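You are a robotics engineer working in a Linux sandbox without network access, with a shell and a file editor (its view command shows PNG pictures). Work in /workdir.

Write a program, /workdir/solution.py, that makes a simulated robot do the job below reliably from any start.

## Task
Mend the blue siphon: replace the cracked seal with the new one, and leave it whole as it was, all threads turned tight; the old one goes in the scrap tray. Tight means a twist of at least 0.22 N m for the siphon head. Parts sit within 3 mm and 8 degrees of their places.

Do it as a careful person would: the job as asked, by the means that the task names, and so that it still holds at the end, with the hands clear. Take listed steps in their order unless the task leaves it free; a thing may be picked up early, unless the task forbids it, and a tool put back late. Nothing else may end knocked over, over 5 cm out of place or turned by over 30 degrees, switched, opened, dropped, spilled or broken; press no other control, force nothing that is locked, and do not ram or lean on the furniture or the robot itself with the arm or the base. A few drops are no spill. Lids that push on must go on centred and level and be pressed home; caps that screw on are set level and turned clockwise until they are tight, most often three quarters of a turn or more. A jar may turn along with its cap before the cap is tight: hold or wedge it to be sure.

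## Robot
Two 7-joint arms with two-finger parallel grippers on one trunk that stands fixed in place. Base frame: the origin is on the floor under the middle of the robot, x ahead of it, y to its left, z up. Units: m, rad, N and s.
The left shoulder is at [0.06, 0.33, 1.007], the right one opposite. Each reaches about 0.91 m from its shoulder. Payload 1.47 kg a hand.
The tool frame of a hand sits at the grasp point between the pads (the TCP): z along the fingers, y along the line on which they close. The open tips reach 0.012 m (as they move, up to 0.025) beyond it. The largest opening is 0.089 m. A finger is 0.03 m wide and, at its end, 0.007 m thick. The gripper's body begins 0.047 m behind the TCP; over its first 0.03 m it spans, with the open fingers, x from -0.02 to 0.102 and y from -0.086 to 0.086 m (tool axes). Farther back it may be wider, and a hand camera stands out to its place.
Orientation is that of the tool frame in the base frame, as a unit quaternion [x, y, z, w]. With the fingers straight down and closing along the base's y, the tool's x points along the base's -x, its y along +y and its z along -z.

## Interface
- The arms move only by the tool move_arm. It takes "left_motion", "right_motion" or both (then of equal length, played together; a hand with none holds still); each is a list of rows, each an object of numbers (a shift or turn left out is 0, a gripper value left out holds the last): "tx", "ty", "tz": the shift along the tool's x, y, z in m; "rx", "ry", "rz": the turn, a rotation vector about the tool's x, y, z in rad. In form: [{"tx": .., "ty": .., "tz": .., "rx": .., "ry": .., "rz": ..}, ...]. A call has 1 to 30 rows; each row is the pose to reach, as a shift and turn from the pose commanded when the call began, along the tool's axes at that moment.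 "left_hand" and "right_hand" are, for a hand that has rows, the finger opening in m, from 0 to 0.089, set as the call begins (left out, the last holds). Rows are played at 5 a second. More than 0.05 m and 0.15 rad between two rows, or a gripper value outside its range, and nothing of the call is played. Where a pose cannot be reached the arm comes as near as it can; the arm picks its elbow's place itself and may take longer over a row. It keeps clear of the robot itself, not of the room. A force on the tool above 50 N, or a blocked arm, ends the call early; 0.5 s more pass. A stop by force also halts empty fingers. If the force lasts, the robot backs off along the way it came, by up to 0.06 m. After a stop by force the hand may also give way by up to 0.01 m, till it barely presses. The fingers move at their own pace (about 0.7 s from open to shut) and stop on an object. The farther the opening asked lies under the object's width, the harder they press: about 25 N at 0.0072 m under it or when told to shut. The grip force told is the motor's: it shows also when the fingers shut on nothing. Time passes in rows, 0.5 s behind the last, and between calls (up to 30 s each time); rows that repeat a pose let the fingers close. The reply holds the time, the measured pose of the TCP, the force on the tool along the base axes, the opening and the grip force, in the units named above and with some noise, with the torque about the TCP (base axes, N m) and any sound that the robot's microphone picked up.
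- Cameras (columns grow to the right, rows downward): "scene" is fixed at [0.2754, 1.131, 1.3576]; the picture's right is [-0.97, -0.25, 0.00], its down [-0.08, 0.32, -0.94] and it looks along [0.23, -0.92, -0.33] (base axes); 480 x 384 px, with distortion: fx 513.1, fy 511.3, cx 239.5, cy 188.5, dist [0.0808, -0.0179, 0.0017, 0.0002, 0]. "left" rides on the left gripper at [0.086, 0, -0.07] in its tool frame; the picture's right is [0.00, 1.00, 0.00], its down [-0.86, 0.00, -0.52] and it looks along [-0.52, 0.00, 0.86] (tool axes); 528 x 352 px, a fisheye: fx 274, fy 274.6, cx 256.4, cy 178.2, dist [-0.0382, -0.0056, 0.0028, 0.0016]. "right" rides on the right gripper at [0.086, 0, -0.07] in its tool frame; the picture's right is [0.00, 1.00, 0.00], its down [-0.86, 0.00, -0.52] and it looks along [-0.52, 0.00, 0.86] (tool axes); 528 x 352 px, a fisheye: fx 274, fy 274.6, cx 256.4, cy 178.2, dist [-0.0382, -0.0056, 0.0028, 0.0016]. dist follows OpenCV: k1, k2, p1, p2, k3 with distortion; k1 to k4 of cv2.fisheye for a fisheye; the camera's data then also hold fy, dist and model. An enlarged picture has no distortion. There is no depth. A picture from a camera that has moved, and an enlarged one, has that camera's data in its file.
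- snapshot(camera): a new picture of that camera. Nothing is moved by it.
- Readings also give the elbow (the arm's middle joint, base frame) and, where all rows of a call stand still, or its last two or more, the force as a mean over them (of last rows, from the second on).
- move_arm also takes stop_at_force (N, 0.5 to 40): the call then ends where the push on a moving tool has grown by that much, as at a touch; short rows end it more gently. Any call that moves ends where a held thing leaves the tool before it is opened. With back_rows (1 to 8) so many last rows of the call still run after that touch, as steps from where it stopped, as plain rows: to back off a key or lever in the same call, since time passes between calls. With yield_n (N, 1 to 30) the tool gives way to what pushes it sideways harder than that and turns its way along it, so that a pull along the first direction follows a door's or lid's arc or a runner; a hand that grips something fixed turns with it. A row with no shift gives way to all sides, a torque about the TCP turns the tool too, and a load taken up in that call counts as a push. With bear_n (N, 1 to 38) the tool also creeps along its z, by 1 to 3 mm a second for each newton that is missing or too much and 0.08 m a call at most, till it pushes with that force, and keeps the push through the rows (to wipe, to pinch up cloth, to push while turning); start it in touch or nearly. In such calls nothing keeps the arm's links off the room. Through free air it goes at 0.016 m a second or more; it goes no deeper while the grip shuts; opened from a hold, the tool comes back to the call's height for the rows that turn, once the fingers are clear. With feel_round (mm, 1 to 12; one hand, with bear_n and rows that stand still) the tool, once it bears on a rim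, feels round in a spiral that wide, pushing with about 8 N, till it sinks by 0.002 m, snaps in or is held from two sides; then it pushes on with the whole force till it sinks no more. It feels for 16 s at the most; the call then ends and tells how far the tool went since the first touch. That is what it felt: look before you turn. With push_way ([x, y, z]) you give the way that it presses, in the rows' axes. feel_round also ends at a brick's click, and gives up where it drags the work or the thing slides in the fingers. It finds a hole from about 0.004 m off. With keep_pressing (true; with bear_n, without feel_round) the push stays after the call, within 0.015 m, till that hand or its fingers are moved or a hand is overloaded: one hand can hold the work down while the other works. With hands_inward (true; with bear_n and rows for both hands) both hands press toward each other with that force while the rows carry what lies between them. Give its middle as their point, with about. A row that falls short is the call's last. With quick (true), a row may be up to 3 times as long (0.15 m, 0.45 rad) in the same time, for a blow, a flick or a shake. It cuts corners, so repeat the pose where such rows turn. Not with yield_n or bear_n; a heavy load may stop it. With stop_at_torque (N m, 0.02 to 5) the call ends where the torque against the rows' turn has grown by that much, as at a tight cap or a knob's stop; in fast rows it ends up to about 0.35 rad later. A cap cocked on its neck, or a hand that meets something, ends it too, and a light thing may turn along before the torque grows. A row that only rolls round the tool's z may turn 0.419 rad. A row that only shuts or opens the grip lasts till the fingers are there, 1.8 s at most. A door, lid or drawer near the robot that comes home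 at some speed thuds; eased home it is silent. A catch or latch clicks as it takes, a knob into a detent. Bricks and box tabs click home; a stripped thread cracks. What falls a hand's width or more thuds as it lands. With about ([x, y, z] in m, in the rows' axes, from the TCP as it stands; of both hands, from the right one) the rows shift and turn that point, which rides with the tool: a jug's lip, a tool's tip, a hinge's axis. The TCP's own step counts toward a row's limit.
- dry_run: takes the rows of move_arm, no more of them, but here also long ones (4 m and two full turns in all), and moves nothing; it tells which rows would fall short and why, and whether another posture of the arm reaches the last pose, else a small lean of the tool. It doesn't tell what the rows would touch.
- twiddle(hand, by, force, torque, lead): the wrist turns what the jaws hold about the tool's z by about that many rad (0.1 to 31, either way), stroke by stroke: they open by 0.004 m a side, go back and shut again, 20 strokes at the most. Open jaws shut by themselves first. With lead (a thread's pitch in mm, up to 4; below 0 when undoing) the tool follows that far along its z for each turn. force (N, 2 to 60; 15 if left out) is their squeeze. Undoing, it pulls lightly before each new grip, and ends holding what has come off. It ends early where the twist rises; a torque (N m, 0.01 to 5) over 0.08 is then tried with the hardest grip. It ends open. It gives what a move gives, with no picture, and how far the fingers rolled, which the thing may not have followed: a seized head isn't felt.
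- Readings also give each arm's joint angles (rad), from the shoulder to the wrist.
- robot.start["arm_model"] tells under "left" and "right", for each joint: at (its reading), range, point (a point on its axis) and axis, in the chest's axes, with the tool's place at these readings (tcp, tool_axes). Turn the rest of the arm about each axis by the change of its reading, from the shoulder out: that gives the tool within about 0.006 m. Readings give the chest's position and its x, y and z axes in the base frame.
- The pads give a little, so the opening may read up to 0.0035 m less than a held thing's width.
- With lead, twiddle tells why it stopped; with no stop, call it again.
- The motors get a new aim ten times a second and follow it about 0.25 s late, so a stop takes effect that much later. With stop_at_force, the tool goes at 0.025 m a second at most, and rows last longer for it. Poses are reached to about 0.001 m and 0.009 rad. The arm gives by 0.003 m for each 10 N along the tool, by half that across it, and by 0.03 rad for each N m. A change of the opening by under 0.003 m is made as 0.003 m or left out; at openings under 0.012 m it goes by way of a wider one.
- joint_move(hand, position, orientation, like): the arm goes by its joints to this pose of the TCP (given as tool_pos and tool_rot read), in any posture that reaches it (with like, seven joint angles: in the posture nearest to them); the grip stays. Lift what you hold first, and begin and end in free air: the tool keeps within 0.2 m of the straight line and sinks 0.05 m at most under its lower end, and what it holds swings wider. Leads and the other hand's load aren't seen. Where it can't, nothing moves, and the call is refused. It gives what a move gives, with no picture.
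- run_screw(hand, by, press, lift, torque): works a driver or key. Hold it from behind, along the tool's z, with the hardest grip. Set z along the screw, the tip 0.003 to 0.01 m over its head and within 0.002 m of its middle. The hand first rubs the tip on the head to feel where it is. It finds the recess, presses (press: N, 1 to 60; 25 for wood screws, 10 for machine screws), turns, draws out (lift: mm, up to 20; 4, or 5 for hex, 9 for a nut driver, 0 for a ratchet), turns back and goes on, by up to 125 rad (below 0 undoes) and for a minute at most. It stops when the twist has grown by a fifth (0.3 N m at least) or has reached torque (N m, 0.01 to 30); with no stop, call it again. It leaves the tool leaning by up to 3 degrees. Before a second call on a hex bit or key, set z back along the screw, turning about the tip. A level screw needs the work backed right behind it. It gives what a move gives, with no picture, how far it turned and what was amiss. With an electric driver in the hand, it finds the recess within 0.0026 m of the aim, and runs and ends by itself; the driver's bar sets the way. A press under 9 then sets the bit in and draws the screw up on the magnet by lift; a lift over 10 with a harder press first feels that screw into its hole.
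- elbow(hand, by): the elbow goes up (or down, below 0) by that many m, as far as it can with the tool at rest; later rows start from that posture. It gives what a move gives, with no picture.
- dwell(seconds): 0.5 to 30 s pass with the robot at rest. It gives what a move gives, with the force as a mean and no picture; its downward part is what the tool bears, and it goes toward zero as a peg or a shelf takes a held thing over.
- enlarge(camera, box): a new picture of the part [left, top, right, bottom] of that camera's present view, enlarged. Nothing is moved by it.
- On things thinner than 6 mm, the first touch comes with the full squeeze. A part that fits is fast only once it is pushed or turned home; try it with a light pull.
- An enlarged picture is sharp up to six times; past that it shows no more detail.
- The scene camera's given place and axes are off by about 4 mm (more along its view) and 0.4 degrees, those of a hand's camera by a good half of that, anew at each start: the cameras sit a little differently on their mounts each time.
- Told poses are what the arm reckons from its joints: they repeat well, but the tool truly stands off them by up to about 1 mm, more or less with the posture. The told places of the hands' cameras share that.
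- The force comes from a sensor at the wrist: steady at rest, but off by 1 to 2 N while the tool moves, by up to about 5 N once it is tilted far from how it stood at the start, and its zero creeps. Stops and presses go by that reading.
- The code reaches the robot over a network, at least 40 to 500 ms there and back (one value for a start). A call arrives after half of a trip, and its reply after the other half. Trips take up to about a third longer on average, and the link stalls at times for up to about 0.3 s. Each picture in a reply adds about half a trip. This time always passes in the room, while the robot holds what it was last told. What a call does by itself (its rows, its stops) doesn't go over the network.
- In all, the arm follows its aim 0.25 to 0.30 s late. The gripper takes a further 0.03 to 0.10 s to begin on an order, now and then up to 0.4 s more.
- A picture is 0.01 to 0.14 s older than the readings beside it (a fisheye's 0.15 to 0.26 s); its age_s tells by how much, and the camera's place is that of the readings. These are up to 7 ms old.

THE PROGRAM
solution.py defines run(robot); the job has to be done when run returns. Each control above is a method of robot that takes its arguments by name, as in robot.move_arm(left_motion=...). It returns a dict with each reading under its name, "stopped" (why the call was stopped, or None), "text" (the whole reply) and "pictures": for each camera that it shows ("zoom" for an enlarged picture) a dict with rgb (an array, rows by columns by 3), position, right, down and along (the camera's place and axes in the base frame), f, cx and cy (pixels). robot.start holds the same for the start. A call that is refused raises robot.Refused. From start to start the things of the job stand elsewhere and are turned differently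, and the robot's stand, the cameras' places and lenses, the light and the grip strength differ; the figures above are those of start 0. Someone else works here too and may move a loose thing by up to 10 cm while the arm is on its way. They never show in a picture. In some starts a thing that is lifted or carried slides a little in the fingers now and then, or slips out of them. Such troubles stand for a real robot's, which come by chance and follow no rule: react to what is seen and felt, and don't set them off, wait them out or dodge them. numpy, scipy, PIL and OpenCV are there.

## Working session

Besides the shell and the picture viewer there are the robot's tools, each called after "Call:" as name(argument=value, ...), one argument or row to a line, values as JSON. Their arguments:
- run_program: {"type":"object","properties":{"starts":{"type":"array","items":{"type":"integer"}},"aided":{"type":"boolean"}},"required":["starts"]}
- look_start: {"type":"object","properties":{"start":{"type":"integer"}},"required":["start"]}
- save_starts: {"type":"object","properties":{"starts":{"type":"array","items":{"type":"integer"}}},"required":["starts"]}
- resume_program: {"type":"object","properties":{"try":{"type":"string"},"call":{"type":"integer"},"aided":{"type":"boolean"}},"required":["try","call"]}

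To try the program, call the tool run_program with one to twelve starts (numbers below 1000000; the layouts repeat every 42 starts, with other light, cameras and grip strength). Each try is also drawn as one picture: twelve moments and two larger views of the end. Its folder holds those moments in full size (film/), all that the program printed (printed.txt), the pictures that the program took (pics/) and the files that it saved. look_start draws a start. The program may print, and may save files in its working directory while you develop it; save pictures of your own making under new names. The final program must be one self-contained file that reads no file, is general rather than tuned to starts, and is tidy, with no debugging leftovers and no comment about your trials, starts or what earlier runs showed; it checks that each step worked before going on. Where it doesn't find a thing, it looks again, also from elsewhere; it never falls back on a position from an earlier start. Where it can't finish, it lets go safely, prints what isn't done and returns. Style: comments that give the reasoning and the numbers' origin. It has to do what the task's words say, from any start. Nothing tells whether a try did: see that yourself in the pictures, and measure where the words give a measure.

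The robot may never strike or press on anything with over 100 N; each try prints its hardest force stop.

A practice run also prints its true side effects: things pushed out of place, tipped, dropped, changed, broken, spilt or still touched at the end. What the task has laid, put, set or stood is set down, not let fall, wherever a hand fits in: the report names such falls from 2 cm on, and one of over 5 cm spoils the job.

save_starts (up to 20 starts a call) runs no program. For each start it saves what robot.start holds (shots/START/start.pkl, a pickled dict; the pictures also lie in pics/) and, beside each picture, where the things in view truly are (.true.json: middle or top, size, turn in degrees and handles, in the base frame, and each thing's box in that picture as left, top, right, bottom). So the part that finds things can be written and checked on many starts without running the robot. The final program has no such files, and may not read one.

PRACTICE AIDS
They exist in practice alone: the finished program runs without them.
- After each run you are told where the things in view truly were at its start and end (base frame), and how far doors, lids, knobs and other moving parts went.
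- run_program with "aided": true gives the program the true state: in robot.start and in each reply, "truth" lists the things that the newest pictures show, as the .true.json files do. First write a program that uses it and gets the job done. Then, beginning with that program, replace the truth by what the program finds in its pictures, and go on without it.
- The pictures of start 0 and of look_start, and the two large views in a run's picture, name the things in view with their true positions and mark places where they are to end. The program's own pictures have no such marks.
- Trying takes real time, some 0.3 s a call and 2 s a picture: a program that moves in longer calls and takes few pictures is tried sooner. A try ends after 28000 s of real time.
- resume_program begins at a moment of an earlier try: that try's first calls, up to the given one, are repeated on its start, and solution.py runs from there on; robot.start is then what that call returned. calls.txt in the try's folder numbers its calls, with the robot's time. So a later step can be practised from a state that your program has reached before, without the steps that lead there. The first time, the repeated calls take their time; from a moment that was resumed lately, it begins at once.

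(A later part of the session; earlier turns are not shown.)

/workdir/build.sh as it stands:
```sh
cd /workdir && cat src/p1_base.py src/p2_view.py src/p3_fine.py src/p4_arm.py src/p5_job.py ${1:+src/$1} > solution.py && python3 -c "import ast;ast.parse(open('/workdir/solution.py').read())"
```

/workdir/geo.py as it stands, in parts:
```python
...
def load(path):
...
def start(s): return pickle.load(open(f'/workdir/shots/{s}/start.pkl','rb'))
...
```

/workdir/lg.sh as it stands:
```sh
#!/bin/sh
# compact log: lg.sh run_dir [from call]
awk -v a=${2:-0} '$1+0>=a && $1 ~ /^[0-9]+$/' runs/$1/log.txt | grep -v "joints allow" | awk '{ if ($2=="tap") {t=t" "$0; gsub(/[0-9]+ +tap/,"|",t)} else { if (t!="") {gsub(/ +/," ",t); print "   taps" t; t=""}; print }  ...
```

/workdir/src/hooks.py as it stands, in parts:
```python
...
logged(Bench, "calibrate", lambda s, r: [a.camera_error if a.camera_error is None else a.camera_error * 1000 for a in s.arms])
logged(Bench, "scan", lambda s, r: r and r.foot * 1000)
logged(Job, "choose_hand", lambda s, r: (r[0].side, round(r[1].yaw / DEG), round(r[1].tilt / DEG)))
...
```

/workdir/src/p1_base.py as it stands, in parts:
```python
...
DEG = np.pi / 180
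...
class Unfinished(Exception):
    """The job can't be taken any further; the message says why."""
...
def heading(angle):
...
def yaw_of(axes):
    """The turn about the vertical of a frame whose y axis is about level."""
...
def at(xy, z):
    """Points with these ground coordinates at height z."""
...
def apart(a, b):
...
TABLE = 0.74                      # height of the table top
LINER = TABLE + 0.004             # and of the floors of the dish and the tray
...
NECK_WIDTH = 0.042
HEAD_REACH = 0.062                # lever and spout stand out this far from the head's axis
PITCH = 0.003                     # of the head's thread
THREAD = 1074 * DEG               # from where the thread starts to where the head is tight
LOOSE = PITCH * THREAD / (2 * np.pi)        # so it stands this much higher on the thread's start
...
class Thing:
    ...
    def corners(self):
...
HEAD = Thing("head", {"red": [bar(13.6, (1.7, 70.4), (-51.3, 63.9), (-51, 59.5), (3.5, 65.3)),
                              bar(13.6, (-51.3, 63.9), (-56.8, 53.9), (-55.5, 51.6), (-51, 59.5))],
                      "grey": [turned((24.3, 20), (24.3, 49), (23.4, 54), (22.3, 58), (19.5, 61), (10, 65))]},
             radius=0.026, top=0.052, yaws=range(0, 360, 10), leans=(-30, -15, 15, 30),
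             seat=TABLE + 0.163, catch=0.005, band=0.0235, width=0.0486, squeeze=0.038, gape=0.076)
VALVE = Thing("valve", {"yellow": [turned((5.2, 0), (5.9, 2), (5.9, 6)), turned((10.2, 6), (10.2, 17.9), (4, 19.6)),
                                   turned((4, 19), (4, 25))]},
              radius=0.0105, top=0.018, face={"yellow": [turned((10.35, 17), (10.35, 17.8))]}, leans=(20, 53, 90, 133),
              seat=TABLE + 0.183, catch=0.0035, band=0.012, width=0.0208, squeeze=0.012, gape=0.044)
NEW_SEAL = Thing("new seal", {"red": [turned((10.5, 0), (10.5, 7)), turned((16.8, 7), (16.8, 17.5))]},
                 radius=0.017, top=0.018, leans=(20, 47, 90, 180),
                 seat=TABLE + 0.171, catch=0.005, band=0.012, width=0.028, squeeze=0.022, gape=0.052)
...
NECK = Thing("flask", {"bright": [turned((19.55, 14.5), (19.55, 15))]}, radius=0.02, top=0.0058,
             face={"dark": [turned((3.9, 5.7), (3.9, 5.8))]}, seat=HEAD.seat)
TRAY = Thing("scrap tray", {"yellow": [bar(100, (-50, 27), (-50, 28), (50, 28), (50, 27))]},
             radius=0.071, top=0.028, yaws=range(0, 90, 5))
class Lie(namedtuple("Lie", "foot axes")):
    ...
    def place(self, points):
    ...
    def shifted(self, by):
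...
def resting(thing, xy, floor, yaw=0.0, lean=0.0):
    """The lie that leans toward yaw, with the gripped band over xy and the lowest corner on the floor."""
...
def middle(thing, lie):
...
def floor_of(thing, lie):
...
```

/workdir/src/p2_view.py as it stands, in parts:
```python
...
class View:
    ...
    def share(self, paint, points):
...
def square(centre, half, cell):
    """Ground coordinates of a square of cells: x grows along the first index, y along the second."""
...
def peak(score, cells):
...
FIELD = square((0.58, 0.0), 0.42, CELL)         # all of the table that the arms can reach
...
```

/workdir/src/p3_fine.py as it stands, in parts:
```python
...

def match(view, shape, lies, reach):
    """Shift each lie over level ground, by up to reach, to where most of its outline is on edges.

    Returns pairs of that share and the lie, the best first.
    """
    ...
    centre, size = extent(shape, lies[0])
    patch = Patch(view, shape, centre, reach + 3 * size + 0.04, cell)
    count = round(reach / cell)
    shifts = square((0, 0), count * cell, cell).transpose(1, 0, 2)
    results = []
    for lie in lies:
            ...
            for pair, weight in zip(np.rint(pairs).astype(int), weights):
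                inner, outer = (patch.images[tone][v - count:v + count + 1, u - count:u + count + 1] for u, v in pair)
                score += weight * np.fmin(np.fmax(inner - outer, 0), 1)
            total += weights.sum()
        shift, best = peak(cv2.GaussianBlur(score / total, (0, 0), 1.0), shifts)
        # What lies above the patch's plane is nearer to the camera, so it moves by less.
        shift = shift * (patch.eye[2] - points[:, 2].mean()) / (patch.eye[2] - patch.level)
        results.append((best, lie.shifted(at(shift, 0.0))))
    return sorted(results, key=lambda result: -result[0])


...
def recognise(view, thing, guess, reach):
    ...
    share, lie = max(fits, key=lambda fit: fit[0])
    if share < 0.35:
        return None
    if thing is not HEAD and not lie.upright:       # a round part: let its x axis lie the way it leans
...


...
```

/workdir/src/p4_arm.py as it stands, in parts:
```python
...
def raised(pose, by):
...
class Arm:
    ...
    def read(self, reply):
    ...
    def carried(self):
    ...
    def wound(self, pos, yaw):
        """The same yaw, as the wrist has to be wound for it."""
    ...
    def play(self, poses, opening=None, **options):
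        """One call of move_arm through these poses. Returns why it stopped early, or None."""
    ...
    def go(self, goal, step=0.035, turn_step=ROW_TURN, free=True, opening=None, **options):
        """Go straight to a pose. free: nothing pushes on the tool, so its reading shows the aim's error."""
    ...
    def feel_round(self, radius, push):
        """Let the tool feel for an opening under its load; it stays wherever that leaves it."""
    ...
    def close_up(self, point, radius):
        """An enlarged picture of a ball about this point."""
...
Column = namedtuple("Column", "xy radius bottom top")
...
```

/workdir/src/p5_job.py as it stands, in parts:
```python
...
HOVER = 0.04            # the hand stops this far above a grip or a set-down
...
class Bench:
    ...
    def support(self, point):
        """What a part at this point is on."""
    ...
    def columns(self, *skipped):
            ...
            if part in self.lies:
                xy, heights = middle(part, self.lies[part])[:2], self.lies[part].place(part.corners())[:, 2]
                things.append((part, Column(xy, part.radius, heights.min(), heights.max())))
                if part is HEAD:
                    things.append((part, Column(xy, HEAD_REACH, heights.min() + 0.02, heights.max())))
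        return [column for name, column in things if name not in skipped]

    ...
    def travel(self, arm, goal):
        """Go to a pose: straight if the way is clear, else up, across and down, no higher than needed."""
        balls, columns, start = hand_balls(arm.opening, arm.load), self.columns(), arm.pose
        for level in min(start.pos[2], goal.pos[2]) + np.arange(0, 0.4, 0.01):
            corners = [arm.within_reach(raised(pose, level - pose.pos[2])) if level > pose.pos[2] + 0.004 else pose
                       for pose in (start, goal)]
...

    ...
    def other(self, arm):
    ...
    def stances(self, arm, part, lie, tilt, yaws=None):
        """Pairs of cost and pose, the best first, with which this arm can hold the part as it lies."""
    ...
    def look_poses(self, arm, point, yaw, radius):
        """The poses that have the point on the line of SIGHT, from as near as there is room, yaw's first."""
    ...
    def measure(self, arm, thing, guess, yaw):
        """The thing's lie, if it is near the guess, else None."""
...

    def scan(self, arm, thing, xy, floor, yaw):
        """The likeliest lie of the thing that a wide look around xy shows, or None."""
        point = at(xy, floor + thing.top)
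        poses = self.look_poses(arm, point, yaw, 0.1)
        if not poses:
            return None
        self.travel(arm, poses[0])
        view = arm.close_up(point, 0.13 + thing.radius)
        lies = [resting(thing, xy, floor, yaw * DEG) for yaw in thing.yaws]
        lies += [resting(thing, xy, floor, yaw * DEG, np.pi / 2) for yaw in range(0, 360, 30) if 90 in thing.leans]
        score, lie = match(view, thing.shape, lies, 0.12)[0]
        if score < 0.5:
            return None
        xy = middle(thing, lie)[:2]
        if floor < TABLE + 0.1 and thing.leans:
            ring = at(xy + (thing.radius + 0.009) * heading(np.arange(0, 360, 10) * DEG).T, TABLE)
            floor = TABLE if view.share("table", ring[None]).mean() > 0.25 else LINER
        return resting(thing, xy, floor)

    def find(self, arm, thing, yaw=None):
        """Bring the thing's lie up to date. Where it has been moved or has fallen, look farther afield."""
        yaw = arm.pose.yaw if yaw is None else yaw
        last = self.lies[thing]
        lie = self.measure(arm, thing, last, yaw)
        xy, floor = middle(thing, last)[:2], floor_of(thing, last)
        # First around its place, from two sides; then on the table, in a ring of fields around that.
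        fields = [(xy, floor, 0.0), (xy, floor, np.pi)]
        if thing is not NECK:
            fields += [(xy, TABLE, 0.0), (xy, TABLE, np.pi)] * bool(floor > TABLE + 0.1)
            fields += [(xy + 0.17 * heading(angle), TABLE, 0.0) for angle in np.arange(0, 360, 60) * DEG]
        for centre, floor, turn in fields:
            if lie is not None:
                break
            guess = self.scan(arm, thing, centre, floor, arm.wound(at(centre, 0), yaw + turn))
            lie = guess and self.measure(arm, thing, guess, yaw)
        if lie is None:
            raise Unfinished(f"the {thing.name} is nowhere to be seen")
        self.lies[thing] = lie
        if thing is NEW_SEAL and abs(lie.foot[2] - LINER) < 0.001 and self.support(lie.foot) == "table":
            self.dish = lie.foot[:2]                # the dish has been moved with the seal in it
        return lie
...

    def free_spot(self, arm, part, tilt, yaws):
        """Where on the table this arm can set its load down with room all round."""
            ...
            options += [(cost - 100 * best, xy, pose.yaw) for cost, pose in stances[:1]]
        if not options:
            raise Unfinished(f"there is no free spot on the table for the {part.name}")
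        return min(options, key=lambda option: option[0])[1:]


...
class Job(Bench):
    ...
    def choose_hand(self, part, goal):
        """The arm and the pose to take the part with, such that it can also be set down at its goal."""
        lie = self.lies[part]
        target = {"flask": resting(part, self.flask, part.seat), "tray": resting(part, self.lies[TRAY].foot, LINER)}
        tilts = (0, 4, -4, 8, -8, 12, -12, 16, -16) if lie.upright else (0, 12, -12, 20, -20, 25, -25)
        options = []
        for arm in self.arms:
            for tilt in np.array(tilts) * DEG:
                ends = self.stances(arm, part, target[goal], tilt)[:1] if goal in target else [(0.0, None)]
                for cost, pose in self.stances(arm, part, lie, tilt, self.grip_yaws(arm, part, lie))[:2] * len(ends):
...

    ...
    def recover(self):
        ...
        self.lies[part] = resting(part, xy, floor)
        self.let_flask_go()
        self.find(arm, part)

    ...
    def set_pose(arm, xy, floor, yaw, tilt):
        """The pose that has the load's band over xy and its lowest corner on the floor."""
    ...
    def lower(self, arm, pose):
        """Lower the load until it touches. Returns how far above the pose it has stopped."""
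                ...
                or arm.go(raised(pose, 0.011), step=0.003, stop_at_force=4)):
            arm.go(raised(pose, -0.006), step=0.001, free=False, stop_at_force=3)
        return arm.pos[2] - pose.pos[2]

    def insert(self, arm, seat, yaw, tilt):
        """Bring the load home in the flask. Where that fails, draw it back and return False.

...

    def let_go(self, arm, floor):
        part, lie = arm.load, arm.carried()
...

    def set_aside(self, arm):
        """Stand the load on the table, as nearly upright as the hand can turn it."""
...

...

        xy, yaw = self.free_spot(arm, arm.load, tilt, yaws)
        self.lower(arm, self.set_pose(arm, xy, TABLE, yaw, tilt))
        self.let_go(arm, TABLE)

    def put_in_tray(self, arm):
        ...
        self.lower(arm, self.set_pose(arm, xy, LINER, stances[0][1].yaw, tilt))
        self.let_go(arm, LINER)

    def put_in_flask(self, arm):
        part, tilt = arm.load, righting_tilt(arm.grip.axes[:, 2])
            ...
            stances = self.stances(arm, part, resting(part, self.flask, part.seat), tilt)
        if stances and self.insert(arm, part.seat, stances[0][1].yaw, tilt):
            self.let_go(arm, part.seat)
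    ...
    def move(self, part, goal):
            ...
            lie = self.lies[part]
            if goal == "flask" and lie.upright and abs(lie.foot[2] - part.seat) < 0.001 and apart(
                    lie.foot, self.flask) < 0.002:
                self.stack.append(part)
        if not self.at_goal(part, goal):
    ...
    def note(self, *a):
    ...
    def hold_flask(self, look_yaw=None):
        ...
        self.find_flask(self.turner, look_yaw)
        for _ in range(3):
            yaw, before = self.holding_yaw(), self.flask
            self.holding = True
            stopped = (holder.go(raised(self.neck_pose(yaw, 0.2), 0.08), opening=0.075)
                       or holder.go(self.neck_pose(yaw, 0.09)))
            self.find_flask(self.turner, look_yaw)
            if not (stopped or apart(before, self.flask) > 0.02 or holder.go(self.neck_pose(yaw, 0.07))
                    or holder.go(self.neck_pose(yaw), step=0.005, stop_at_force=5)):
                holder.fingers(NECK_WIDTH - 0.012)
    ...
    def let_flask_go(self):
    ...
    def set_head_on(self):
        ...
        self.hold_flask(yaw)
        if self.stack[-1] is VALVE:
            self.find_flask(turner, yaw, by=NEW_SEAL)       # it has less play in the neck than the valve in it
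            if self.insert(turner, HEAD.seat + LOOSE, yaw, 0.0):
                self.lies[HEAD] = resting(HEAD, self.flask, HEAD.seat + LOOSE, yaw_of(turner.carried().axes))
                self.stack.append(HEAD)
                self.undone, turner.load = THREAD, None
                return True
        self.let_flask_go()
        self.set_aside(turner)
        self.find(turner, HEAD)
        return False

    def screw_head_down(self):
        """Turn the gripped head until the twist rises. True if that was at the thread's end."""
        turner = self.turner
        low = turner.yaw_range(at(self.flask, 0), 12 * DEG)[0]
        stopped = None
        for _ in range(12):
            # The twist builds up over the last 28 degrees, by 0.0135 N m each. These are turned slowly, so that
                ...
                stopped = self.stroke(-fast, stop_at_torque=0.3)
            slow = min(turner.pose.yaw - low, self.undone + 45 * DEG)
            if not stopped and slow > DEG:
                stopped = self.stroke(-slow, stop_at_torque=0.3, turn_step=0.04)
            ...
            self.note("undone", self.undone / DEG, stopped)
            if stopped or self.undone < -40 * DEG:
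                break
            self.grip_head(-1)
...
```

```bash
cd /workdir; sh build.sh hooks.py; ./lg.sh 025_start8 140 | grep "look l new seal"; ./lg.sh 025_start3 200 | grep "look"; python3 t12.py 'runs/025_start8' 'new seal'
```

```text
151 look l new seal yaw 143 [624.8 -94.1 752.1] q [1.0] dg [-3.2 1.9 -0.9] err [-0.2 0.9 -0.9] -107.00 0
175 look l new seal yaw 170 [562.2 44.9 919.7] q [1.0] dg [-0.5 -0.1 -0.3] err [ 0.2 0.9 -0.3] -111.00 0
190 look l new seal yaw 270 [564.2 44.3 920.1] q [0.97] dg [ 2. -0.6 0.1] err [2.2 0.3 0.1] -111.00 0
233 look l new seal yaw 255 [565. 43. 919.7] q [1.0] dg [-1.1 -1.1 -0.3] err [ 1. -1. -0.3] -112.00 0
333 look l new seal yaw 256 [564.7 41.7 919.2] q [1.0] dg [-1.5 0.2 -0.8] err [ 0.7 -0.3 -0.8] -105.00 1
433 look l new seal yaw 256 [564.5 39.4 919.7] q [1.0] dg [-1.5 -0.6 -0.3] err [ 0.5 -0.6 -0.3] -104.00 1
533 look l new seal yaw 255 [563.8 39. 919.9] q [1.0] dg [-1.3 0.2 -0.1] err [ 0.8 -1. -0.1] -104.00 0
633 look l new seal yaw 255 [563. 39.1 919.5] q [1.0] dg [-0.4 1.1 -0.5] err [ 1. 0.1 -0.5] -105.00 0
201 look r valve yaw -225 [526.4 -1.5 935.7] q [1.0] dg [0.9 0.3 0.2] err [ 0.4 1.5 -0.3] -90.00 0
205 look l head yaw 212 [ 492. -144. 774.5] y -148.4 lean 0 q [0.86] dg [-0.8 0.4 -0.5] err [-0. -0. -0.5] -148.00 0
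215 look l valve yaw 259 [526.9 -3.6 935.2] q [1.0] dg [ 0.5 -2.1 -0.3] err [ 0.9 -0.6 -0.8] -90.00 0
219 look l valve yaw 259 [526. -3.7 934.7] q [1.0] dg [-0.9 -0.2 -0.8] err [ 0. -0.7 -1.3] -90.00 0
224 look l valve yaw 259 [526.8 -3.9 935.4] q [1.0] dg [ 0.8 -0.4 -0.1] err [ 0.8 -0.9 -0.6] -90.00 0
226 look l new seal yaw 259 [526.5 -4.2 919.3] q [1.0] dg [-0.4 -0.3 -0.7] err [ 0.5 -1.2 -0.7] -57.00 0
297 look l head yaw 46 [526.9 -4.2 938. ] y -133.9 lean 0 q [0.87] dg [ 0.4 -0.2 0. ] err [ 0.9 -0.2 0. ] -134.00 0
```

View /tmp/a.png

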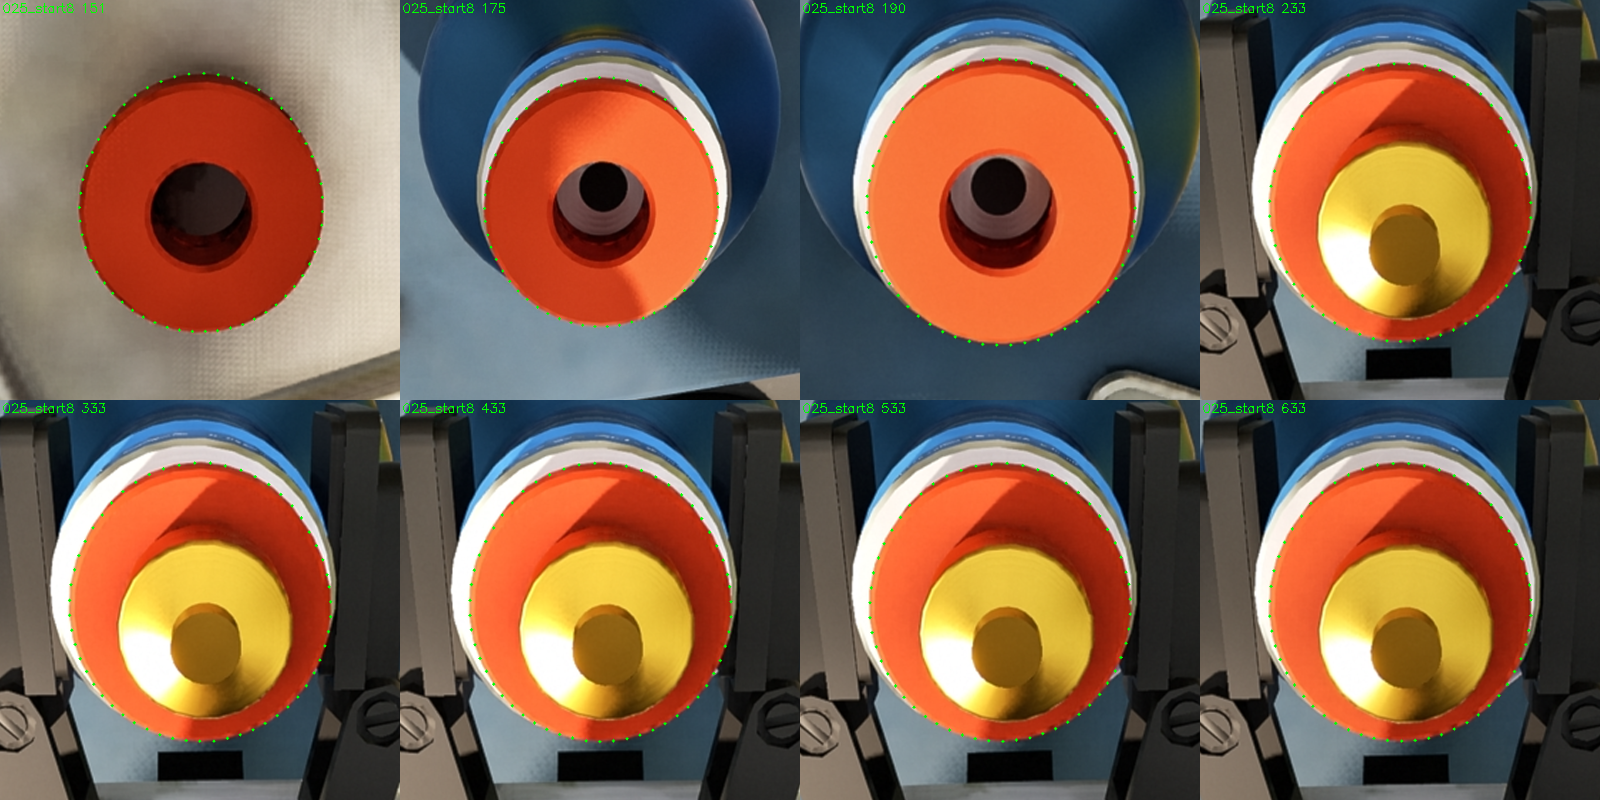

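```bash
cd /workdir && sed -n '/^20[6-9] \|^21[0-3] \|^22[7-9] \|^23[0-9] \|^24[0-4] \|^28[0-9] \|^29[0] /p' runs/025_start3/moves.txt | cut -c1-125; echo; sed -n '/^68[0-9] \|^69[0-3] \|^73[3-9] /p' runs/025_start8/moves.txt | cut -c1-125
```

```text
206 t386.7 l n2 [0.4915, -0.1438, 0.8423] yaw -148.5 tilt 0.0 F[-0.1, 0.0, -0.1] T[0.02, -0.01, 0.0] w0.0764 0.1 q[1.515, 1.0
208 t389.4 l n8 [0.4921, -0.1433, 0.802] yaw -148.5 tilt 0.0 F[-0.6, 0.1, -0.1] T[-0.01, -0.08, 0.0] w0.0764 0.0 q[1.513, 1.1
209 t391.1 l n5 [0.4921, -0.1436, 0.7825] yaw -148.5 tilt 0.1 F[-0.4, 0.0, 0.0] T[-0.01, -0.03, 0.01] w0.0764 0.0 q[1.506, 1.
210 t393.5 l n4 [0.4919, -0.144, 0.7829] yaw -148.5 tilt 0.0 F[-0.5, -0.3, 0.8] T[-0.03, -0.02, 0.0] w0.0488 27.9 q[1.506, 1.
211 t395.2 l n5 [0.4923, -0.144, 0.7942] yaw -148.5 tilt 0.1 F[-0.3, -0.3, -1.2] T[0.04, -0.04, 0.0] w0.0488 27.4 q[1.508, 1.
212 t396.8 l n4 [0.4923, -0.1441, 0.8278] yaw -148.5 tilt 0.0 F[-0.4, 0.2, -0.6] T[-0.03, -0.05, 0.0] w0.0488 27.2 q[1.51, 1.
213 t398.1 l n3 [0.4926, -0.1439, 0.8874] yaw -148.5 tilt 0.0 F[-0.6, 0.1, -1.2] T[-0.02, -0.08, 0.0] w0.0488 27.4 q[1.504, 1
227 t417.2 l n3 [0.5255, -0.0049, 1.0195] yaw -101.4 tilt 0.1 F[-0.6, -0.5, -1.3] T[0.04, -0.06, -0.01] w0.0488 26.9 q[1.527,
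228 t419.8 l n9 [0.5268, -0.0042, 0.9797] yaw -101.4 tilt 0.1 F[-0.4, 0.0, -0.9] T[-0.01, -0.04, 0.0] w0.0483 26.4 q[1.555, 0
229 t421.5 l n5 [0.527, -0.0041, 0.9661] yaw -101.4 tilt 0.1 F[-0.4, 0.1, -0.9] T[-0.02, -0.05, 0.0] w0.0483 26.1 q[1.562, 0.
230 t424.2 l n18 [0.5262, -0.004, 0.9581] yaw -101.4 tilt 0.1 F[-0.6, 0.1, -0.7] T[-0.03, -0.07, -0.01] w0.0483 26.2 q[1.569,
231 t428.6 l n18 [0.5263, -0.0042, 0.9559] yaw 117.3 tilt 0.0 F[-0.7, 0.0, -3.3] T[-0.06, -0.06, 0.03] w0.0483 26.7 q[1.421, 
232 t432.9 l n18 [0.5259, -0.0045, 0.9545] yaw -23.5 tilt 0.2 F[-0.2, -0.2, -4.8] T[-0.07, -0.03, 0.01] w0.0483 26.8 q[1.009,
233 t435.2 l n4 [0.526, -0.0045, 0.9544] yaw -23.4 tilt 0.3 F[-0.2, 0.1, -0.2] T[-0.02, -0.02, 0.0] w0.0757 0.1 q[1.009, 0.39
234 t436.8 l n4 [0.527, -0.004, 1.0159] yaw -23.8 tilt 0.1 F[-0.5, -0.2, -0.2] T[0.02, -0.06, 0.01] w0.0757 0.1 q[0.984, 0.37
236 t438.3 l n1 [0.5268, -0.0037, 1.0119] yaw -23.8 tilt 0.2 F[-0.4, -0.2, -0.1] T[0.02, -0.05, 0.0] w0.0757 0.0 q[0.983, 0.3
237 t441.4 l n12 [0.5268, -0.004, 1.012] yaw 70.9 tilt 0.3 F[-0.2, -0.1, 0.0] T[0.01, -0.01, 0.0] w0.0757 0.1 q[1.178, 0.419,
238 t444.6 l n12 [0.5263, -0.0037, 1.0123] yaw 165.4 tilt 0.1 F[-0.8, -0.2, -0.1] T[0.01, -0.11, 0.0] w0.0757 0.0 q[1.363, 0.
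239 t447.1 l n9 [0.5265, -0.0046, 0.972] yaw 165.3 tilt 0.0 F[-0.6, 0.1, 0.0] T[-0.02, -0.08, 0.0] w0.0757 0.0 q[1.368, 0.529
240 t448.9 l n5 [0.5259, -0.0039, 0.9517] yaw 165.3 tilt 0.0 F[-0.5, -0.3, 0.0] T[0.04, -0.07, 0.0] w0.0757 0.1 q[1.368, 0.53
241 t450.8 l n4 [0.5259, -0.0042, 0.953] yaw 165.2 tilt 0.1 F[-0.5, -1.0, 2.5] T[0.0, -0.12, -0.05] w0.0488 27.7 q[1.368, 0.5
242 t454.1 l n12 [0.5261, -0.0042, 0.9521] yaw 70.8 tilt 0.4 F[-2.5, -1.7, 2.8] T[0.06, 0.07, 0.06] w0.0488 28.0 q[1.154, 0.4
243 t457.2 l n12 [0.5264, -0.0039, 0.9514] yaw -23.5 tilt 0.3 F[-3.7, -0.4, 2.8] T[-0.03, -0.1, 0.04] w0.0488 27.7 q[0.956, 0
244 t460.0 l n4 [0.5256, -0.0043, 0.9514] yaw -23.5 tilt 0.2 F[-0.4, 0.0, 0.0] T[-0.01, -0.05, 0.0] w0.0764 0.1 q[0.958, 0.38
280 t534.1 l n1 [0.5268, -0.0039, 1.0063] yaw -23.7 tilt 0.0 F[-0.6, 0.1, -0.5] T[-0.02, -0.07, -0.01] w0.0764 0.1 q[0.794, 0
281 t537.2 l n12 [0.5259, -0.0037, 1.0056] yaw 69.8 tilt 0.2 F[-0.3, 0.1, 0.0] T[-0.03, -0.04, 0.0] w0.0764 0.0 q[0.962, 0.36
282 t540.2 l n11 [0.526, -0.0042, 1.0055] yaw 155.6 tilt 0.2 F[-0.3, 0.0, -0.2] T[-0.01, -0.04, 0.0] w0.0764 0.1 q[1.121, 0.3
283 t542.7 l n9 [0.5263, -0.0034, 0.9653] yaw 155.4 tilt 0.1 F[-0.1, -0.1, 0.1] T[0.01, -0.01, 0.01] w0.0764 0.1 q[1.119, 0.4
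284 t544.5 l n5 [0.5266, -0.0041, 0.9464] yaw 155.4 tilt 0.2 F[-0.5, 0.0, -0.1] T[0.0, -0.06, 0.0] w0.0764 0.2 q[1.114, 0.422
285 t546.4 l n4 [0.5264, -0.0045, 0.9467] yaw 155.4 tilt -0.0 F[-0.3, -0.7, 0.4] T[-0.19, -0.09, 0.01] w0.0488 27.8 q[1.114, 
286 t548.0 l n4 [0.5263, -0.0046, 0.9465] yaw 129.7 tilt 0.0 F[-1.2, 0.1, 2.7] T[0.0, -0.13, 0.01] w0.0488 27.7 q[1.084, 0.41
287 t552.8 l n20 [0.5259, -0.0048, 0.946] yaw 84.7 tilt -0.0 F[-1.6, -1.5, 2.3] T[-0.04, -0.1, 0.02] w0.0488 27.9 q[0.965, 0.
288 t558.7 l n20 [0.5257, -0.0045, 0.9457] yaw 45.5 tilt -0.0 F[-2.5, 0.2, 0.5] T[0.05, -0.12, -0.08] w0.0488 27.9 q[0.908, 0
289 t560.6 l n4 [0.5257, -0.0045, 0.9457] yaw 45.5 tilt -0.0 F[-0.6, 0.2, -0.2] T[-0.03, -0.09, 0.0] w0.0764 0.2 q[0.908, 0.3
290 t562.2 l n4 [0.5258, -0.0044, 1.0062] yaw 45.5 tilt -0.0 F[-0.4, -0.2, -0.5] T[0.03, -0.04, 0.0] w0.0764 0.0 q[0.89, 0.35

680 t1065.8 l n1 [0.561, 0.0379, 0.9641] yaw -104.8 tilt 0.0 F[0.6, -0.1, -1.4] T[-0.01, 0.1, 0.05] w0.0488 27.6 q[1.042, 0.4
681 t1069.0 l n16 [0.5602, 0.0381, 0.9552] yaw -104.8 tilt 0.0 F[0.0, -1.0, 0.0] T[0.03, 0.07, 0.07] w0.0488 27.9 q[1.044, 0.
682 t1073.3 l n18 [0.5602, 0.0382, 0.9544] yaw 114.7 tilt 0.2 F[0.0, -2.2, -0.9] T[-0.1, 0.13, 0.07] w0.0488 27.7 q[0.749, 0.
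683 t1077.3 l n17 [0.5599, 0.0384, 0.9533] yaw -18.3 tilt -0.0 F[-0.8, -0.9, -0.8] T[-0.07, 0.04, 0.09] w0.0488 28.2 q[0.487,
684 t1079.2 l n4 [0.5608, 0.038, 0.9533] yaw -18.3 tilt -0.0 F[0.7, 0.1, -0.5] T[-0.05, 0.11, 0.05] w0.076 0.0 q[0.487, 0.38,
685 t1080.5 l n3 [0.5608, 0.0385, 1.0122] yaw -18.3 tilt -0.0 F[0.8, 0.2, -0.9] T[-0.05, 0.12, 0.05] w0.076 0.1 q[0.478, 0.36
687 t1081.8 l n1 [0.5638, 0.0397, 1.0124] yaw -18.3 tilt -0.0 F[0.7, 0.2, -0.5] T[-0.04, 0.11, 0.05] w0.0763 0.1 q[0.476, 0.3
688 t1084.8 l n12 [0.5627, 0.0389, 1.0123] yaw 75.7 tilt -0.1 F[0.6, -0.1, -0.6] T[0.0, 0.1, 0.05] w0.0763 0.1 q[0.611, 0.372
689 t1087.7 l n11 [0.5625, 0.0389, 1.012] yaw 161.4 tilt -0.2 F[0.4, 0.2, -0.9] T[-0.04, 0.07, 0.04] w0.076 0.0 q[0.782, 0.38
690 t1090.2 l n9 [0.5629, 0.0392, 0.9721] yaw 161.2 tilt -0.2 F[0.4, -0.1, -0.3] T[0.0, 0.08, 0.05] w0.076 0.0 q[0.78, 0.394,
691 t1091.8 l n5 [0.5633, 0.039, 0.9521] yaw 161.2 tilt -0.2 F[0.9, 0.1, -0.4] T[-0.04, 0.14, 0.05] w0.076 0.0 q[0.778, 0.407
692 t1093.7 l n4 [0.5628, 0.0376, 0.9532] yaw 161.1 tilt 0.4 F[-0.1, -2.6, 1.5] T[-0.04, 0.12, 0.05] w0.0488 27.9 q[0.782, 0.
693 t1096.8 l n12 [0.56, 0.0361, 0.9524] yaw 67.6 tilt 0.4 F[-5.4, -2.6, 3.2] T[-0.08, 0.36, 0.11] w0.0488 27.8 q[0.607, 0.38
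733 t1181.5 l n11 [0.5633, 0.0398, 1.0058] yaw 162.5 tilt 0.1 F[0.2, -0.2, -0.4] T[0.01, 0.04, 0.06] w0.0763 0.1 q[0.581, 0.3
734 t1183.7 l n8 [0.563, 0.0382, 0.9662] yaw 162.3 tilt 0.1 F[0.8, 0.0, -0.3] T[-0.01, 0.13, 0.07] w0.0763 0.0 q[0.579, 0.379
735 t1185.4 l n5 [0.5628, 0.0398, 0.9458] yaw 162.3 tilt 0.1 F[0.2, -0.2, -0.5] T[0.02, 0.06, 0.07] w0.0763 0.0 q[0.623, 0.38
736 t1187.2 l n4 [0.5619, 0.0378, 0.947] yaw 162.2 tilt 0.2 F[-0.4, -2.3, 1.5] T[-0.12, 0.11, 0.07] w0.0488 28.6 q[0.627, 0.3
737 t1188.9 l n5 [0.562, 0.0373, 0.9469] yaw 126.0 tilt 0.1 F[-2.6, -2.7, 1.7] T[-0.07, 0.18, 0.12] w0.0488 27.7 q[0.545, 0.3
738 t1194.7 l n20 [0.561, 0.037, 0.9469] yaw 85.5 tilt 0.0 F[-0.1, -0.6, -0.3] T[-0.11, 0.06, -0.14] w0.0488 27.6 q[0.459, 0.
739 t1196.4 l n4 [0.561, 0.0369, 0.9469] yaw 86.0 tilt 0.0 F[0.7, -0.1, -0.7] T[-0.01, 0.12, 0.06] w0.076 0.0 q[0.459, 0.389,
```

```bash
cd /workdir && sed -n '/^15[0-8] /p' runs/025_start13/moves.txt | cut -c1-125; grep -h -B1 "left the tool" runs/*/moves.txt | cut -c1-110; cat runs/025_start13/printed.txt | tail -5
```

```text
150 t264.6 l n5 [0.4894, -0.0665, 0.7763] yaw -62.7 tilt -0.1 F[-0.1, -0.4, 0.3] T[0.05, -0.02, 0.01] w0.0524 0.1 q[0.735, 0.
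151 t266.7 l n4 [0.4896, -0.0665, 0.7769] yaw -62.7 tilt -0.1 F[-0.1, -0.4, 0.5] T[0.04, -0.04, 0.01] w0.0268 16.8 q[0.735, 0
152 t268.3 l n5 [0.4903, -0.0658, 0.7888] yaw -62.7 tilt -0.1 F[-0.2, -0.3, 0.0] T[0.05, -0.04, 0.0] w0.0264 16.8 q[0.735, 0.
153 t269.7 l n4 [0.4899, -0.0658, 0.8218] yaw -62.7 tilt 0.3 F[0.0, -0.2, 0.0] T[0.03, -0.02, 0.01] w0.0264 16.1 q[0.735, 0.5
154 t271.7 l n10 [0.5161, 0.0558, 0.9287] yaw -61.8 tilt 0.0 F[0.3, -0.5, -0.1] T[0.07, 0.02, 0.02] w0.022 0.1 q[0.59, 0.243,
155 t273.5 l n6 [0.5159, 0.0558, 0.9787] yaw -61.8 tilt -0.1 F[0.0, -0.4, 0.0] T[0.06, -0.01, 0.0] w0.022 0.1 q[0.59, 0.201, 
156 t275.3 l n4 [0.5159, 0.0558, 0.9787] yaw -61.8 tilt -0.1 F[0.0, -0.4, 0.1] T[0.07, -0.02, 0.01] w0.052 0.0 q[0.59, 0.201,
157 t276.8 l n4 [0.5419, 0.007, 0.8327] yaw -61.8 tilt -0.1 F[-0.2, -0.3, 0.0] T[0.05, -0.03, 0.01] w0.052 0.1 q[0.62, 0.515,
158 t277.6 l n1 [0.5422, 0.008, 0.8228] yaw -61.8 tilt -0.1 F[0.1, -0.4, 0.2] T[0.05, -0.01, 0.01] w0.052 0.1 q[0.62, 0.529, 
108 t219.4 l n5 [0.5402, 0.1357, 0.8132] yaw -142.1 tilt 0.1 F[-0.4, -0.1, -0.4] T[0.02, -0.05, -0.01] w0.0207
110 t221.2 l n4 [0.5405, 0.1357, 0.799] yaw -142.1 tilt 0.1 F[-0.3, -0.1, 0.2] T[0.01, -0.04, 0.0] w0.012 0.0 
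--
173 t379.2 l n4 [0.592, 0.103, 0.7733] yaw 167.3 tilt -0.1 F[-0.3, 0.0, -0.1] T[0.01, -0.04, 0.0] w0.0208 18.0
175 t382.0 l n5 [0.5915, 0.103, 0.7856] yaw 167.3 tilt 0.0 F[-0.1, 0.0, -0.3] T[-0.01, -0.03, -0.01] w0.0115 0
--
183 t349.3 r n5 [0.5239, -0.1517, 0.7859] yaw 60.8 tilt 0.1 F[-0.1, -0.2, 0.1] T[0.03, -0.02, -0.03] w0.0208 2
184 t350.9 r n3 [0.5241, -0.152, 0.814] yaw 60.8 tilt -0.1 F[0.2, -0.1, 0.4] T[0.02, 0.03, -0.03] w0.0125 0.0 
--
80 t175.8 r n12 [0.3103, -0.4001, 1.1502] yaw 54.9 tilt -0.2 F[-0.3, 0.1, 0.1] T[-0.03, -0.04, 0.0] w0.0752 0.
82 t178.4 l n10 [0.401, 0.1393, 1.0046] yaw -41.1 tilt -0.4 F[0.2, 0.3, -0.1] T[-0.05, 0.04, -0.01] w0.0356 0.
--
188 t350.7 r n13 [0.4638, 0.1001, 0.9138] yaw -93.2 tilt -0.2 F[-0.4, -0.4, -0.2] T[0.08, -0.08, 0.0] w0.0276 
189 t352.4 r n4 [0.4641, 0.1007, 0.8131] yaw -93.2 tilt -0.1 F[-0.4, 0.1, -0.5] T[0.01, -0.07, -0.01] w0.0221 
--
153 t269.7 l n4 [0.4899, -0.0658, 0.8218] yaw -62.7 tilt 0.3 F[0.0, -0.2, 0.0] T[0.03, -0.02, 0.01] w0.0264 16
154 t271.7 l n10 [0.5161, 0.0558, 0.9287] yaw -61.8 tilt 0.0 F[0.3, -0.5, -0.1] T[0.07, 0.02, 0.02] w0.022 0.1
FAILED 164 Unfinished('neither hand has the reach and the room to move the new seal')
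```

```bash
cd /workdir && cat > ed.py <<'E'
def edit(p,pairs):
    s=open(p).read()
    for a,b in pairs:
        assert s.count(a)==1,(s.count(a),a)
        s=s.replace(a,b)
    open(p,'w').write(s)
def cut(p,a,b,new):
    s=open(p).read(); assert s.count(a)==1,(s.count(a),a); i=s.index(a); j=s.index(b,i) if b else len(s); open(p,'w').write(s[:i]+new+s[j:])
J='src/p5_job.py'; F='src/p3_fine.py'; B='src/p1_base.py'; A='src/p4_arm.py'; V='src/p2_view.py'
E
python3 - <<'E'
from ed import *
# --- columns
edit(J,[("""                xy, heights = middle(part, self.lies[part])[:2], self.lies[part].place(part.corners())[:, 2]
                things.append((part, Column(xy, part.radius, heights.min(), heights.max())))
                if part is HEAD:
                    things.append((part, Column(xy, HEAD_REACH, heights.min() + 0.02, heights.max())))
""","""                lie = self.lies[part]
                heights = lie.place(part.corners())[:, 2]
                things.append((part, Column(middle(part, lie)[:2], part.radius, heights.min(), heights.max())))
                if part is HEAD:        # lever and spout stand out by 0.06, on opposite sides
                    things += [(part, Column(lie.place([x, 0, 0.04])[:2], 0.012, heights.min() + 0.02, heights.max()))
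                               for x in (-0.05, -0.033, 0.033, 0.05)]
"""),
("""        for level in min(start.pos[2], goal.pos[2]) + np.arange(0, 0.4, 0.01):
""","""        # A load goes up and down straight, clear of whatever stands round its place.
        for level in (max if arm.load else min)(start.pos[2], goal.pos[2]) + np.arange(0, 0.4, 0.01):
"""),
])
edit(B,[("HEAD_REACH = 0.062                # lever and spout stand out this far from the head's axis\n","")])
# --- scan with several candidates
edit(F,[("def match(view, shape, lies, reach):","def match(view, shape, lies, reach, count=1):"),
("    Returns pairs of that share and the lie, the best first.","    Returns pairs of that share and the lie, the best first; for each lie, count such places."),
("""    count = round(reach / cell)
    shifts = square((0, 0), count * cell, cell).transpose(1, 0, 2)""","""    n = round(reach / cell)
    shifts = square((0, 0), n * cell, cell).transpose(1, 0, 2)"""),
("[v - count:v + count + 1, u - count:u + count + 1]","[v - n:v + n + 1, u - n:u + n + 1]"),
("""        shift, best = peak(cv2.GaussianBlur(score / total, (0, 0), 1.0), shifts)
        # What lies above the patch's plane is nearer to the camera, so it moves by less.
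        shift = shift * (patch.eye[2] - points[:, 2].mean()) / (patch.eye[2] - patch.level)
        results.append((best, lie.shifted(at(shift, 0.0))))
""","""        score = cv2.GaussianBlur(score / total, (0, 0), 1.0)
        # What lies above the patch's plane is nearer to the camera, so it moves by less.
        scale = (patch.eye[2] - points[:, 2].mean()) / (patch.eye[2] - patch.level)
        for _ in range(count):
            shift, best = peak(score, shifts)
            results.append((best, lie.shifted(at(shift * scale, 0.0))))
            score[np.linalg.norm(shifts - shift, axis=-1) < 2 * size] = 0
"""),
("""    if share < 0.35:
        return None""","""    if share < (0.35 if thing in (HEAD, TRAY) else 0.5):
        return None"""),
])
cut(J,"    def scan(self, arm","    def free_spot(self",'''    def scan(self, arm, thing, xy, floor, yaw):
        """The likeliest lies of the thing, up to three, that a wide look around xy shows."""
        point = at(xy, floor + thing.top)
        poses = self.look_poses(arm, point, yaw, 0.1)
        if not poses:
            return []
        self.travel(arm, poses[0])
        view = arm.close_up(point, 0.13 + thing.radius)
        lies = [resting(thing, xy, floor, yaw * DEG) for yaw in thing.yaws]
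        lies += [resting(thing, xy, floor, yaw * DEG, np.pi / 2) for yaw in range(0, 360, 30) if 90 in thing.leans]
        found = []
        for score, lie in match(view, thing.shape, lies, 0.12, count=3):
            xy = middle(thing, lie)[:2]
            if score > 0.5 and all(apart(xy, other.foot) > 0.025 for other in found):
                if floor < TABLE + 0.1 and thing.leans:     # the table's paint round it tells what it lies on
                    ring = at(xy + (thing.radius + 0.009) * heading(np.arange(0, 360, 10) * DEG).T, TABLE)
                    floor = TABLE if view.share("table", ring[None]).mean() > 0.25 else LINER
                found.append(resting(thing, xy, floor))
        return found[:3]

    def guesses(self, arm, thing, yaw):
        """Where to look for a thing: at its place, around that from two sides, then in a ring of fields."""
        last = self.lies[thing]
        yield last
        xy, floor = middle(thing, last)[:2], floor_of(thing, last)
        fields = [(xy, floor, 0.0), (xy, floor, np.pi)]
        if thing is not NECK:
            fields += [(xy, TABLE, 0.0), (xy, TABLE, np.pi)] * bool(floor > TABLE + 0.1)
            fields += [(xy + 0.17 * heading(angle), TABLE, 0.0) for angle in np.arange(0, 360, 60) * DEG]
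        for centre, floor, turn in fields:
            yield from self.scan(arm, thing, centre, floor, arm.wound(at(centre, 0), yaw + turn))

    def find(self, arm, thing, yaw=None):
        """Bring the thing's lie up to date, also where it has been moved or has fallen."""
        yaw = arm.pose.yaw if yaw is None else yaw
        for guess in self.guesses(arm, thing, yaw):
            lie = self.measure(arm, thing, guess, yaw)
            if lie is not None:
                self.lies[thing] = lie
                if thing is NEW_SEAL and abs(lie.foot[2] - LINER) < 0.001 and self.support(lie.foot) == "table":
                    self.dish = lie.foot[:2]        # the dish has been moved with the seal in it
                return lie
        raise Unfinished(f"the {thing.name} is nowhere to be seen")

    def shift_flask(self, by):
        for thing in self.stack:
            self.lies[thing] = self.lies[thing].shifted(at(by, 0.0))

    def find_flask(self, arm, yaw=None):
        """Follow the flask by the uppermost thing that is home in it. Each keeps its own place in its play."""
        while True:
            thing = self.stack.pop()
            before = self.lies[thing]
            lie = self.find(arm, thing, yaw)
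            if lie.upright and abs(lie.foot[2] - before.foot[2]) < 0.001:
                self.shift_flask(lie.foot - before.foot)
                self.stack.append(thing)
                return

''')
cut(J,"    def insert(self, arm","    def let_go(self, arm, floor):",'''    def insert(self, arm, yaw, tilt):
        """Bring the loaded seal or valve home. Where that fails, draw it back and return False.

        The fits have about a millimetre of play, and camera and arm are off by as much. Feeling round in touch
        would rock the flask along. So the part is lifted and tried again, each time where the opening most
        likely is, given where that was seen and where the part has been stopped so far.
        """
        part, opening = arm.load, self.lies[self.stack[-1]].foot[:2]
        pose = self.set_pose(arm, opening, part.seat, yaw, tilt)
        short = self.lower(arm, pose)
        offsets = square((0, 0), 0.004, 0.0001)
        chance = np.exp(-np.linalg.norm(offsets, axis=-1) / 0.0008)
        for _ in range(24):
            missed = arm.carried().foot[:2] - opening
            self.note("  tap", missed * 1000, short * 1000)
            if not part.catch < short < part.catch + 0.007:
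                break
            chance *= 1 - 0.95 * np.exp(-(np.linalg.norm(offsets - missed, axis=-1) / 0.001)**4)
            # The blur stands for the 0.0004 by which the arm strays from its aim.
            aim = pose._replace(pos=pose.pos + at(peak(cv2.GaussianBlur(chance, (0, 0), 4), offsets)[0], 0.0))
            arm.go(raised(aim, short + 0.003))
            arm.go(raised(aim, -0.006), step=0.001, free=False, stop_at_force=3)
            short = arm.pos[2] - pose.pos[2]
        if -0.005 < short <= part.catch:
            return True
        arm.go(raised(arm.pose, HOVER), step=0.005)
        return False

''')
edit(J,[("self.insert(arm, part.seat, stances[0][1].yaw, tilt)","self.insert(arm, stances[0][1].yaw, tilt)"),
("""            if goal == "flask" and lie.upright and abs(lie.foot[2] - part.seat) < 0.001 and apart(
                    lie.foot, self.flask) < 0.002:
""","""            # Upright and within its play of the opening's middle, it can only be in that opening.
            if (goal == "flask" and lie.upright and self.support(lie.foot) == "flask"
                    and apart(lie.foot, self.lies[self.stack[-1]].foot) < 0.003):
"""),
("tilts = (0, 4, -4, 8, -8, 12, -12, 16, -16) if","tilts = (0, 4, -4, 8, -8, 12, -12, 16, -16, 24, 32) if"),
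("""        if not options:
            raise Unfinished(f"neither hand has the reach and the room to move the {part.name}")
        return min(options, key=lambda option: option[0])[1:]
""","""        if options:
            return min(options, key=lambda option: option[0])[1:]
        if goal == "table":
            raise Unfinished(f"neither hand has the reach and the room to move the {part.name}")
        return self.choose_hand(part, "table")      # it will be set aside, where there is more room
"""),
("""        xy, yaw = self.free_spot(arm, arm.load, tilt, yaws)
        self.lower(arm, self.set_pose(arm, xy, TABLE, yaw, tilt))
        self.let_go(arm, TABLE)
""","""        for _ in range(3):
            xy, yaw = self.free_spot(arm, arm.load, tilt, yaws)
            if self.lower(arm, self.set_pose(arm, xy, TABLE, yaw, tilt)) > -0.009:
                return self.let_go(arm, TABLE)
            self.bare &= np.linalg.norm(FIELD - xy, axis=-1) > 0.03        # there is no table under it
            arm.go(raised(arm.pose, HOVER), step=0.01)
        raise Unfinished(f"the {arm.load.name} could not be set down")
"""),
("""            arm.go(raised(pose, -0.006), step=0.001, free=False, stop_at_force=3)
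        return arm.pos[2] - pose.pos[2]
""","""            arm.go(raised(pose, -0.011), step=0.001, free=False, stop_at_force=3)
        return arm.pos[2] - pose.pos[2]
"""),
("""        self.let_go(arm, LINER)
""","""        self.let_go(arm, LINER)
        self.find(arm, TRAY)            # it may have been moved while the hand was on its way
"""),
])
cut(J,"        if self.stack[-1] is VALVE:\n","        self.let_flask_go()\n        self.set_aside(turner)",'''        if self.stack[-1] is VALVE:
            pose = self.set_pose(turner, self.flask, HEAD.seat + LOOSE, yaw, 0.0)
            short = self.lower(turner, pose)
            # The collar has a third of a millimetre of play. Metal slides on metal, and the flask is held.
            for _ in range(3):
                self.note("short", short * 1000, (turner.carried().foot[:2] - self.flask) * 1000)
                if HEAD.catch < short < HEAD.catch + 0.007:
                    turner.feel_round(0.004, 8)
                    short = turner.pos[2] - pose.pos[2]
            if -0.005 < short <= HEAD.catch:
                lie = turner.carried()
                self.shift_flask(lie.foot[:2] - self.flask)
                self.lies[HEAD] = resting(HEAD, self.flask, HEAD.seat + LOOSE, yaw_of(lie.axes))
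                self.stack.append(HEAD)
                self.undone, turner.load = THREAD, None
                return True
            turner.go(raised(turner.pose, HOVER + 0.02), step=0.005)
''')
edit(J,[("            slow = min(turner.pose.yaw - low, self.undone + 45 * DEG)\n","            slow = min(turner.pose.yaw - low, self.undone + 2 * np.pi)\n"),
("            if stopped or self.undone < -40 * DEG:\n","            if stopped or self.undone < -350 * DEG:     # a thread that took late ends up to a turn later\n"),
])
edit('src/hooks.py',[("lambda s, r: r and r.foot * 1000","lambda s, r: [x.foot * 1000 for x in r]")])
E
sh build.sh hooks.py
```

```text
(no output)
```

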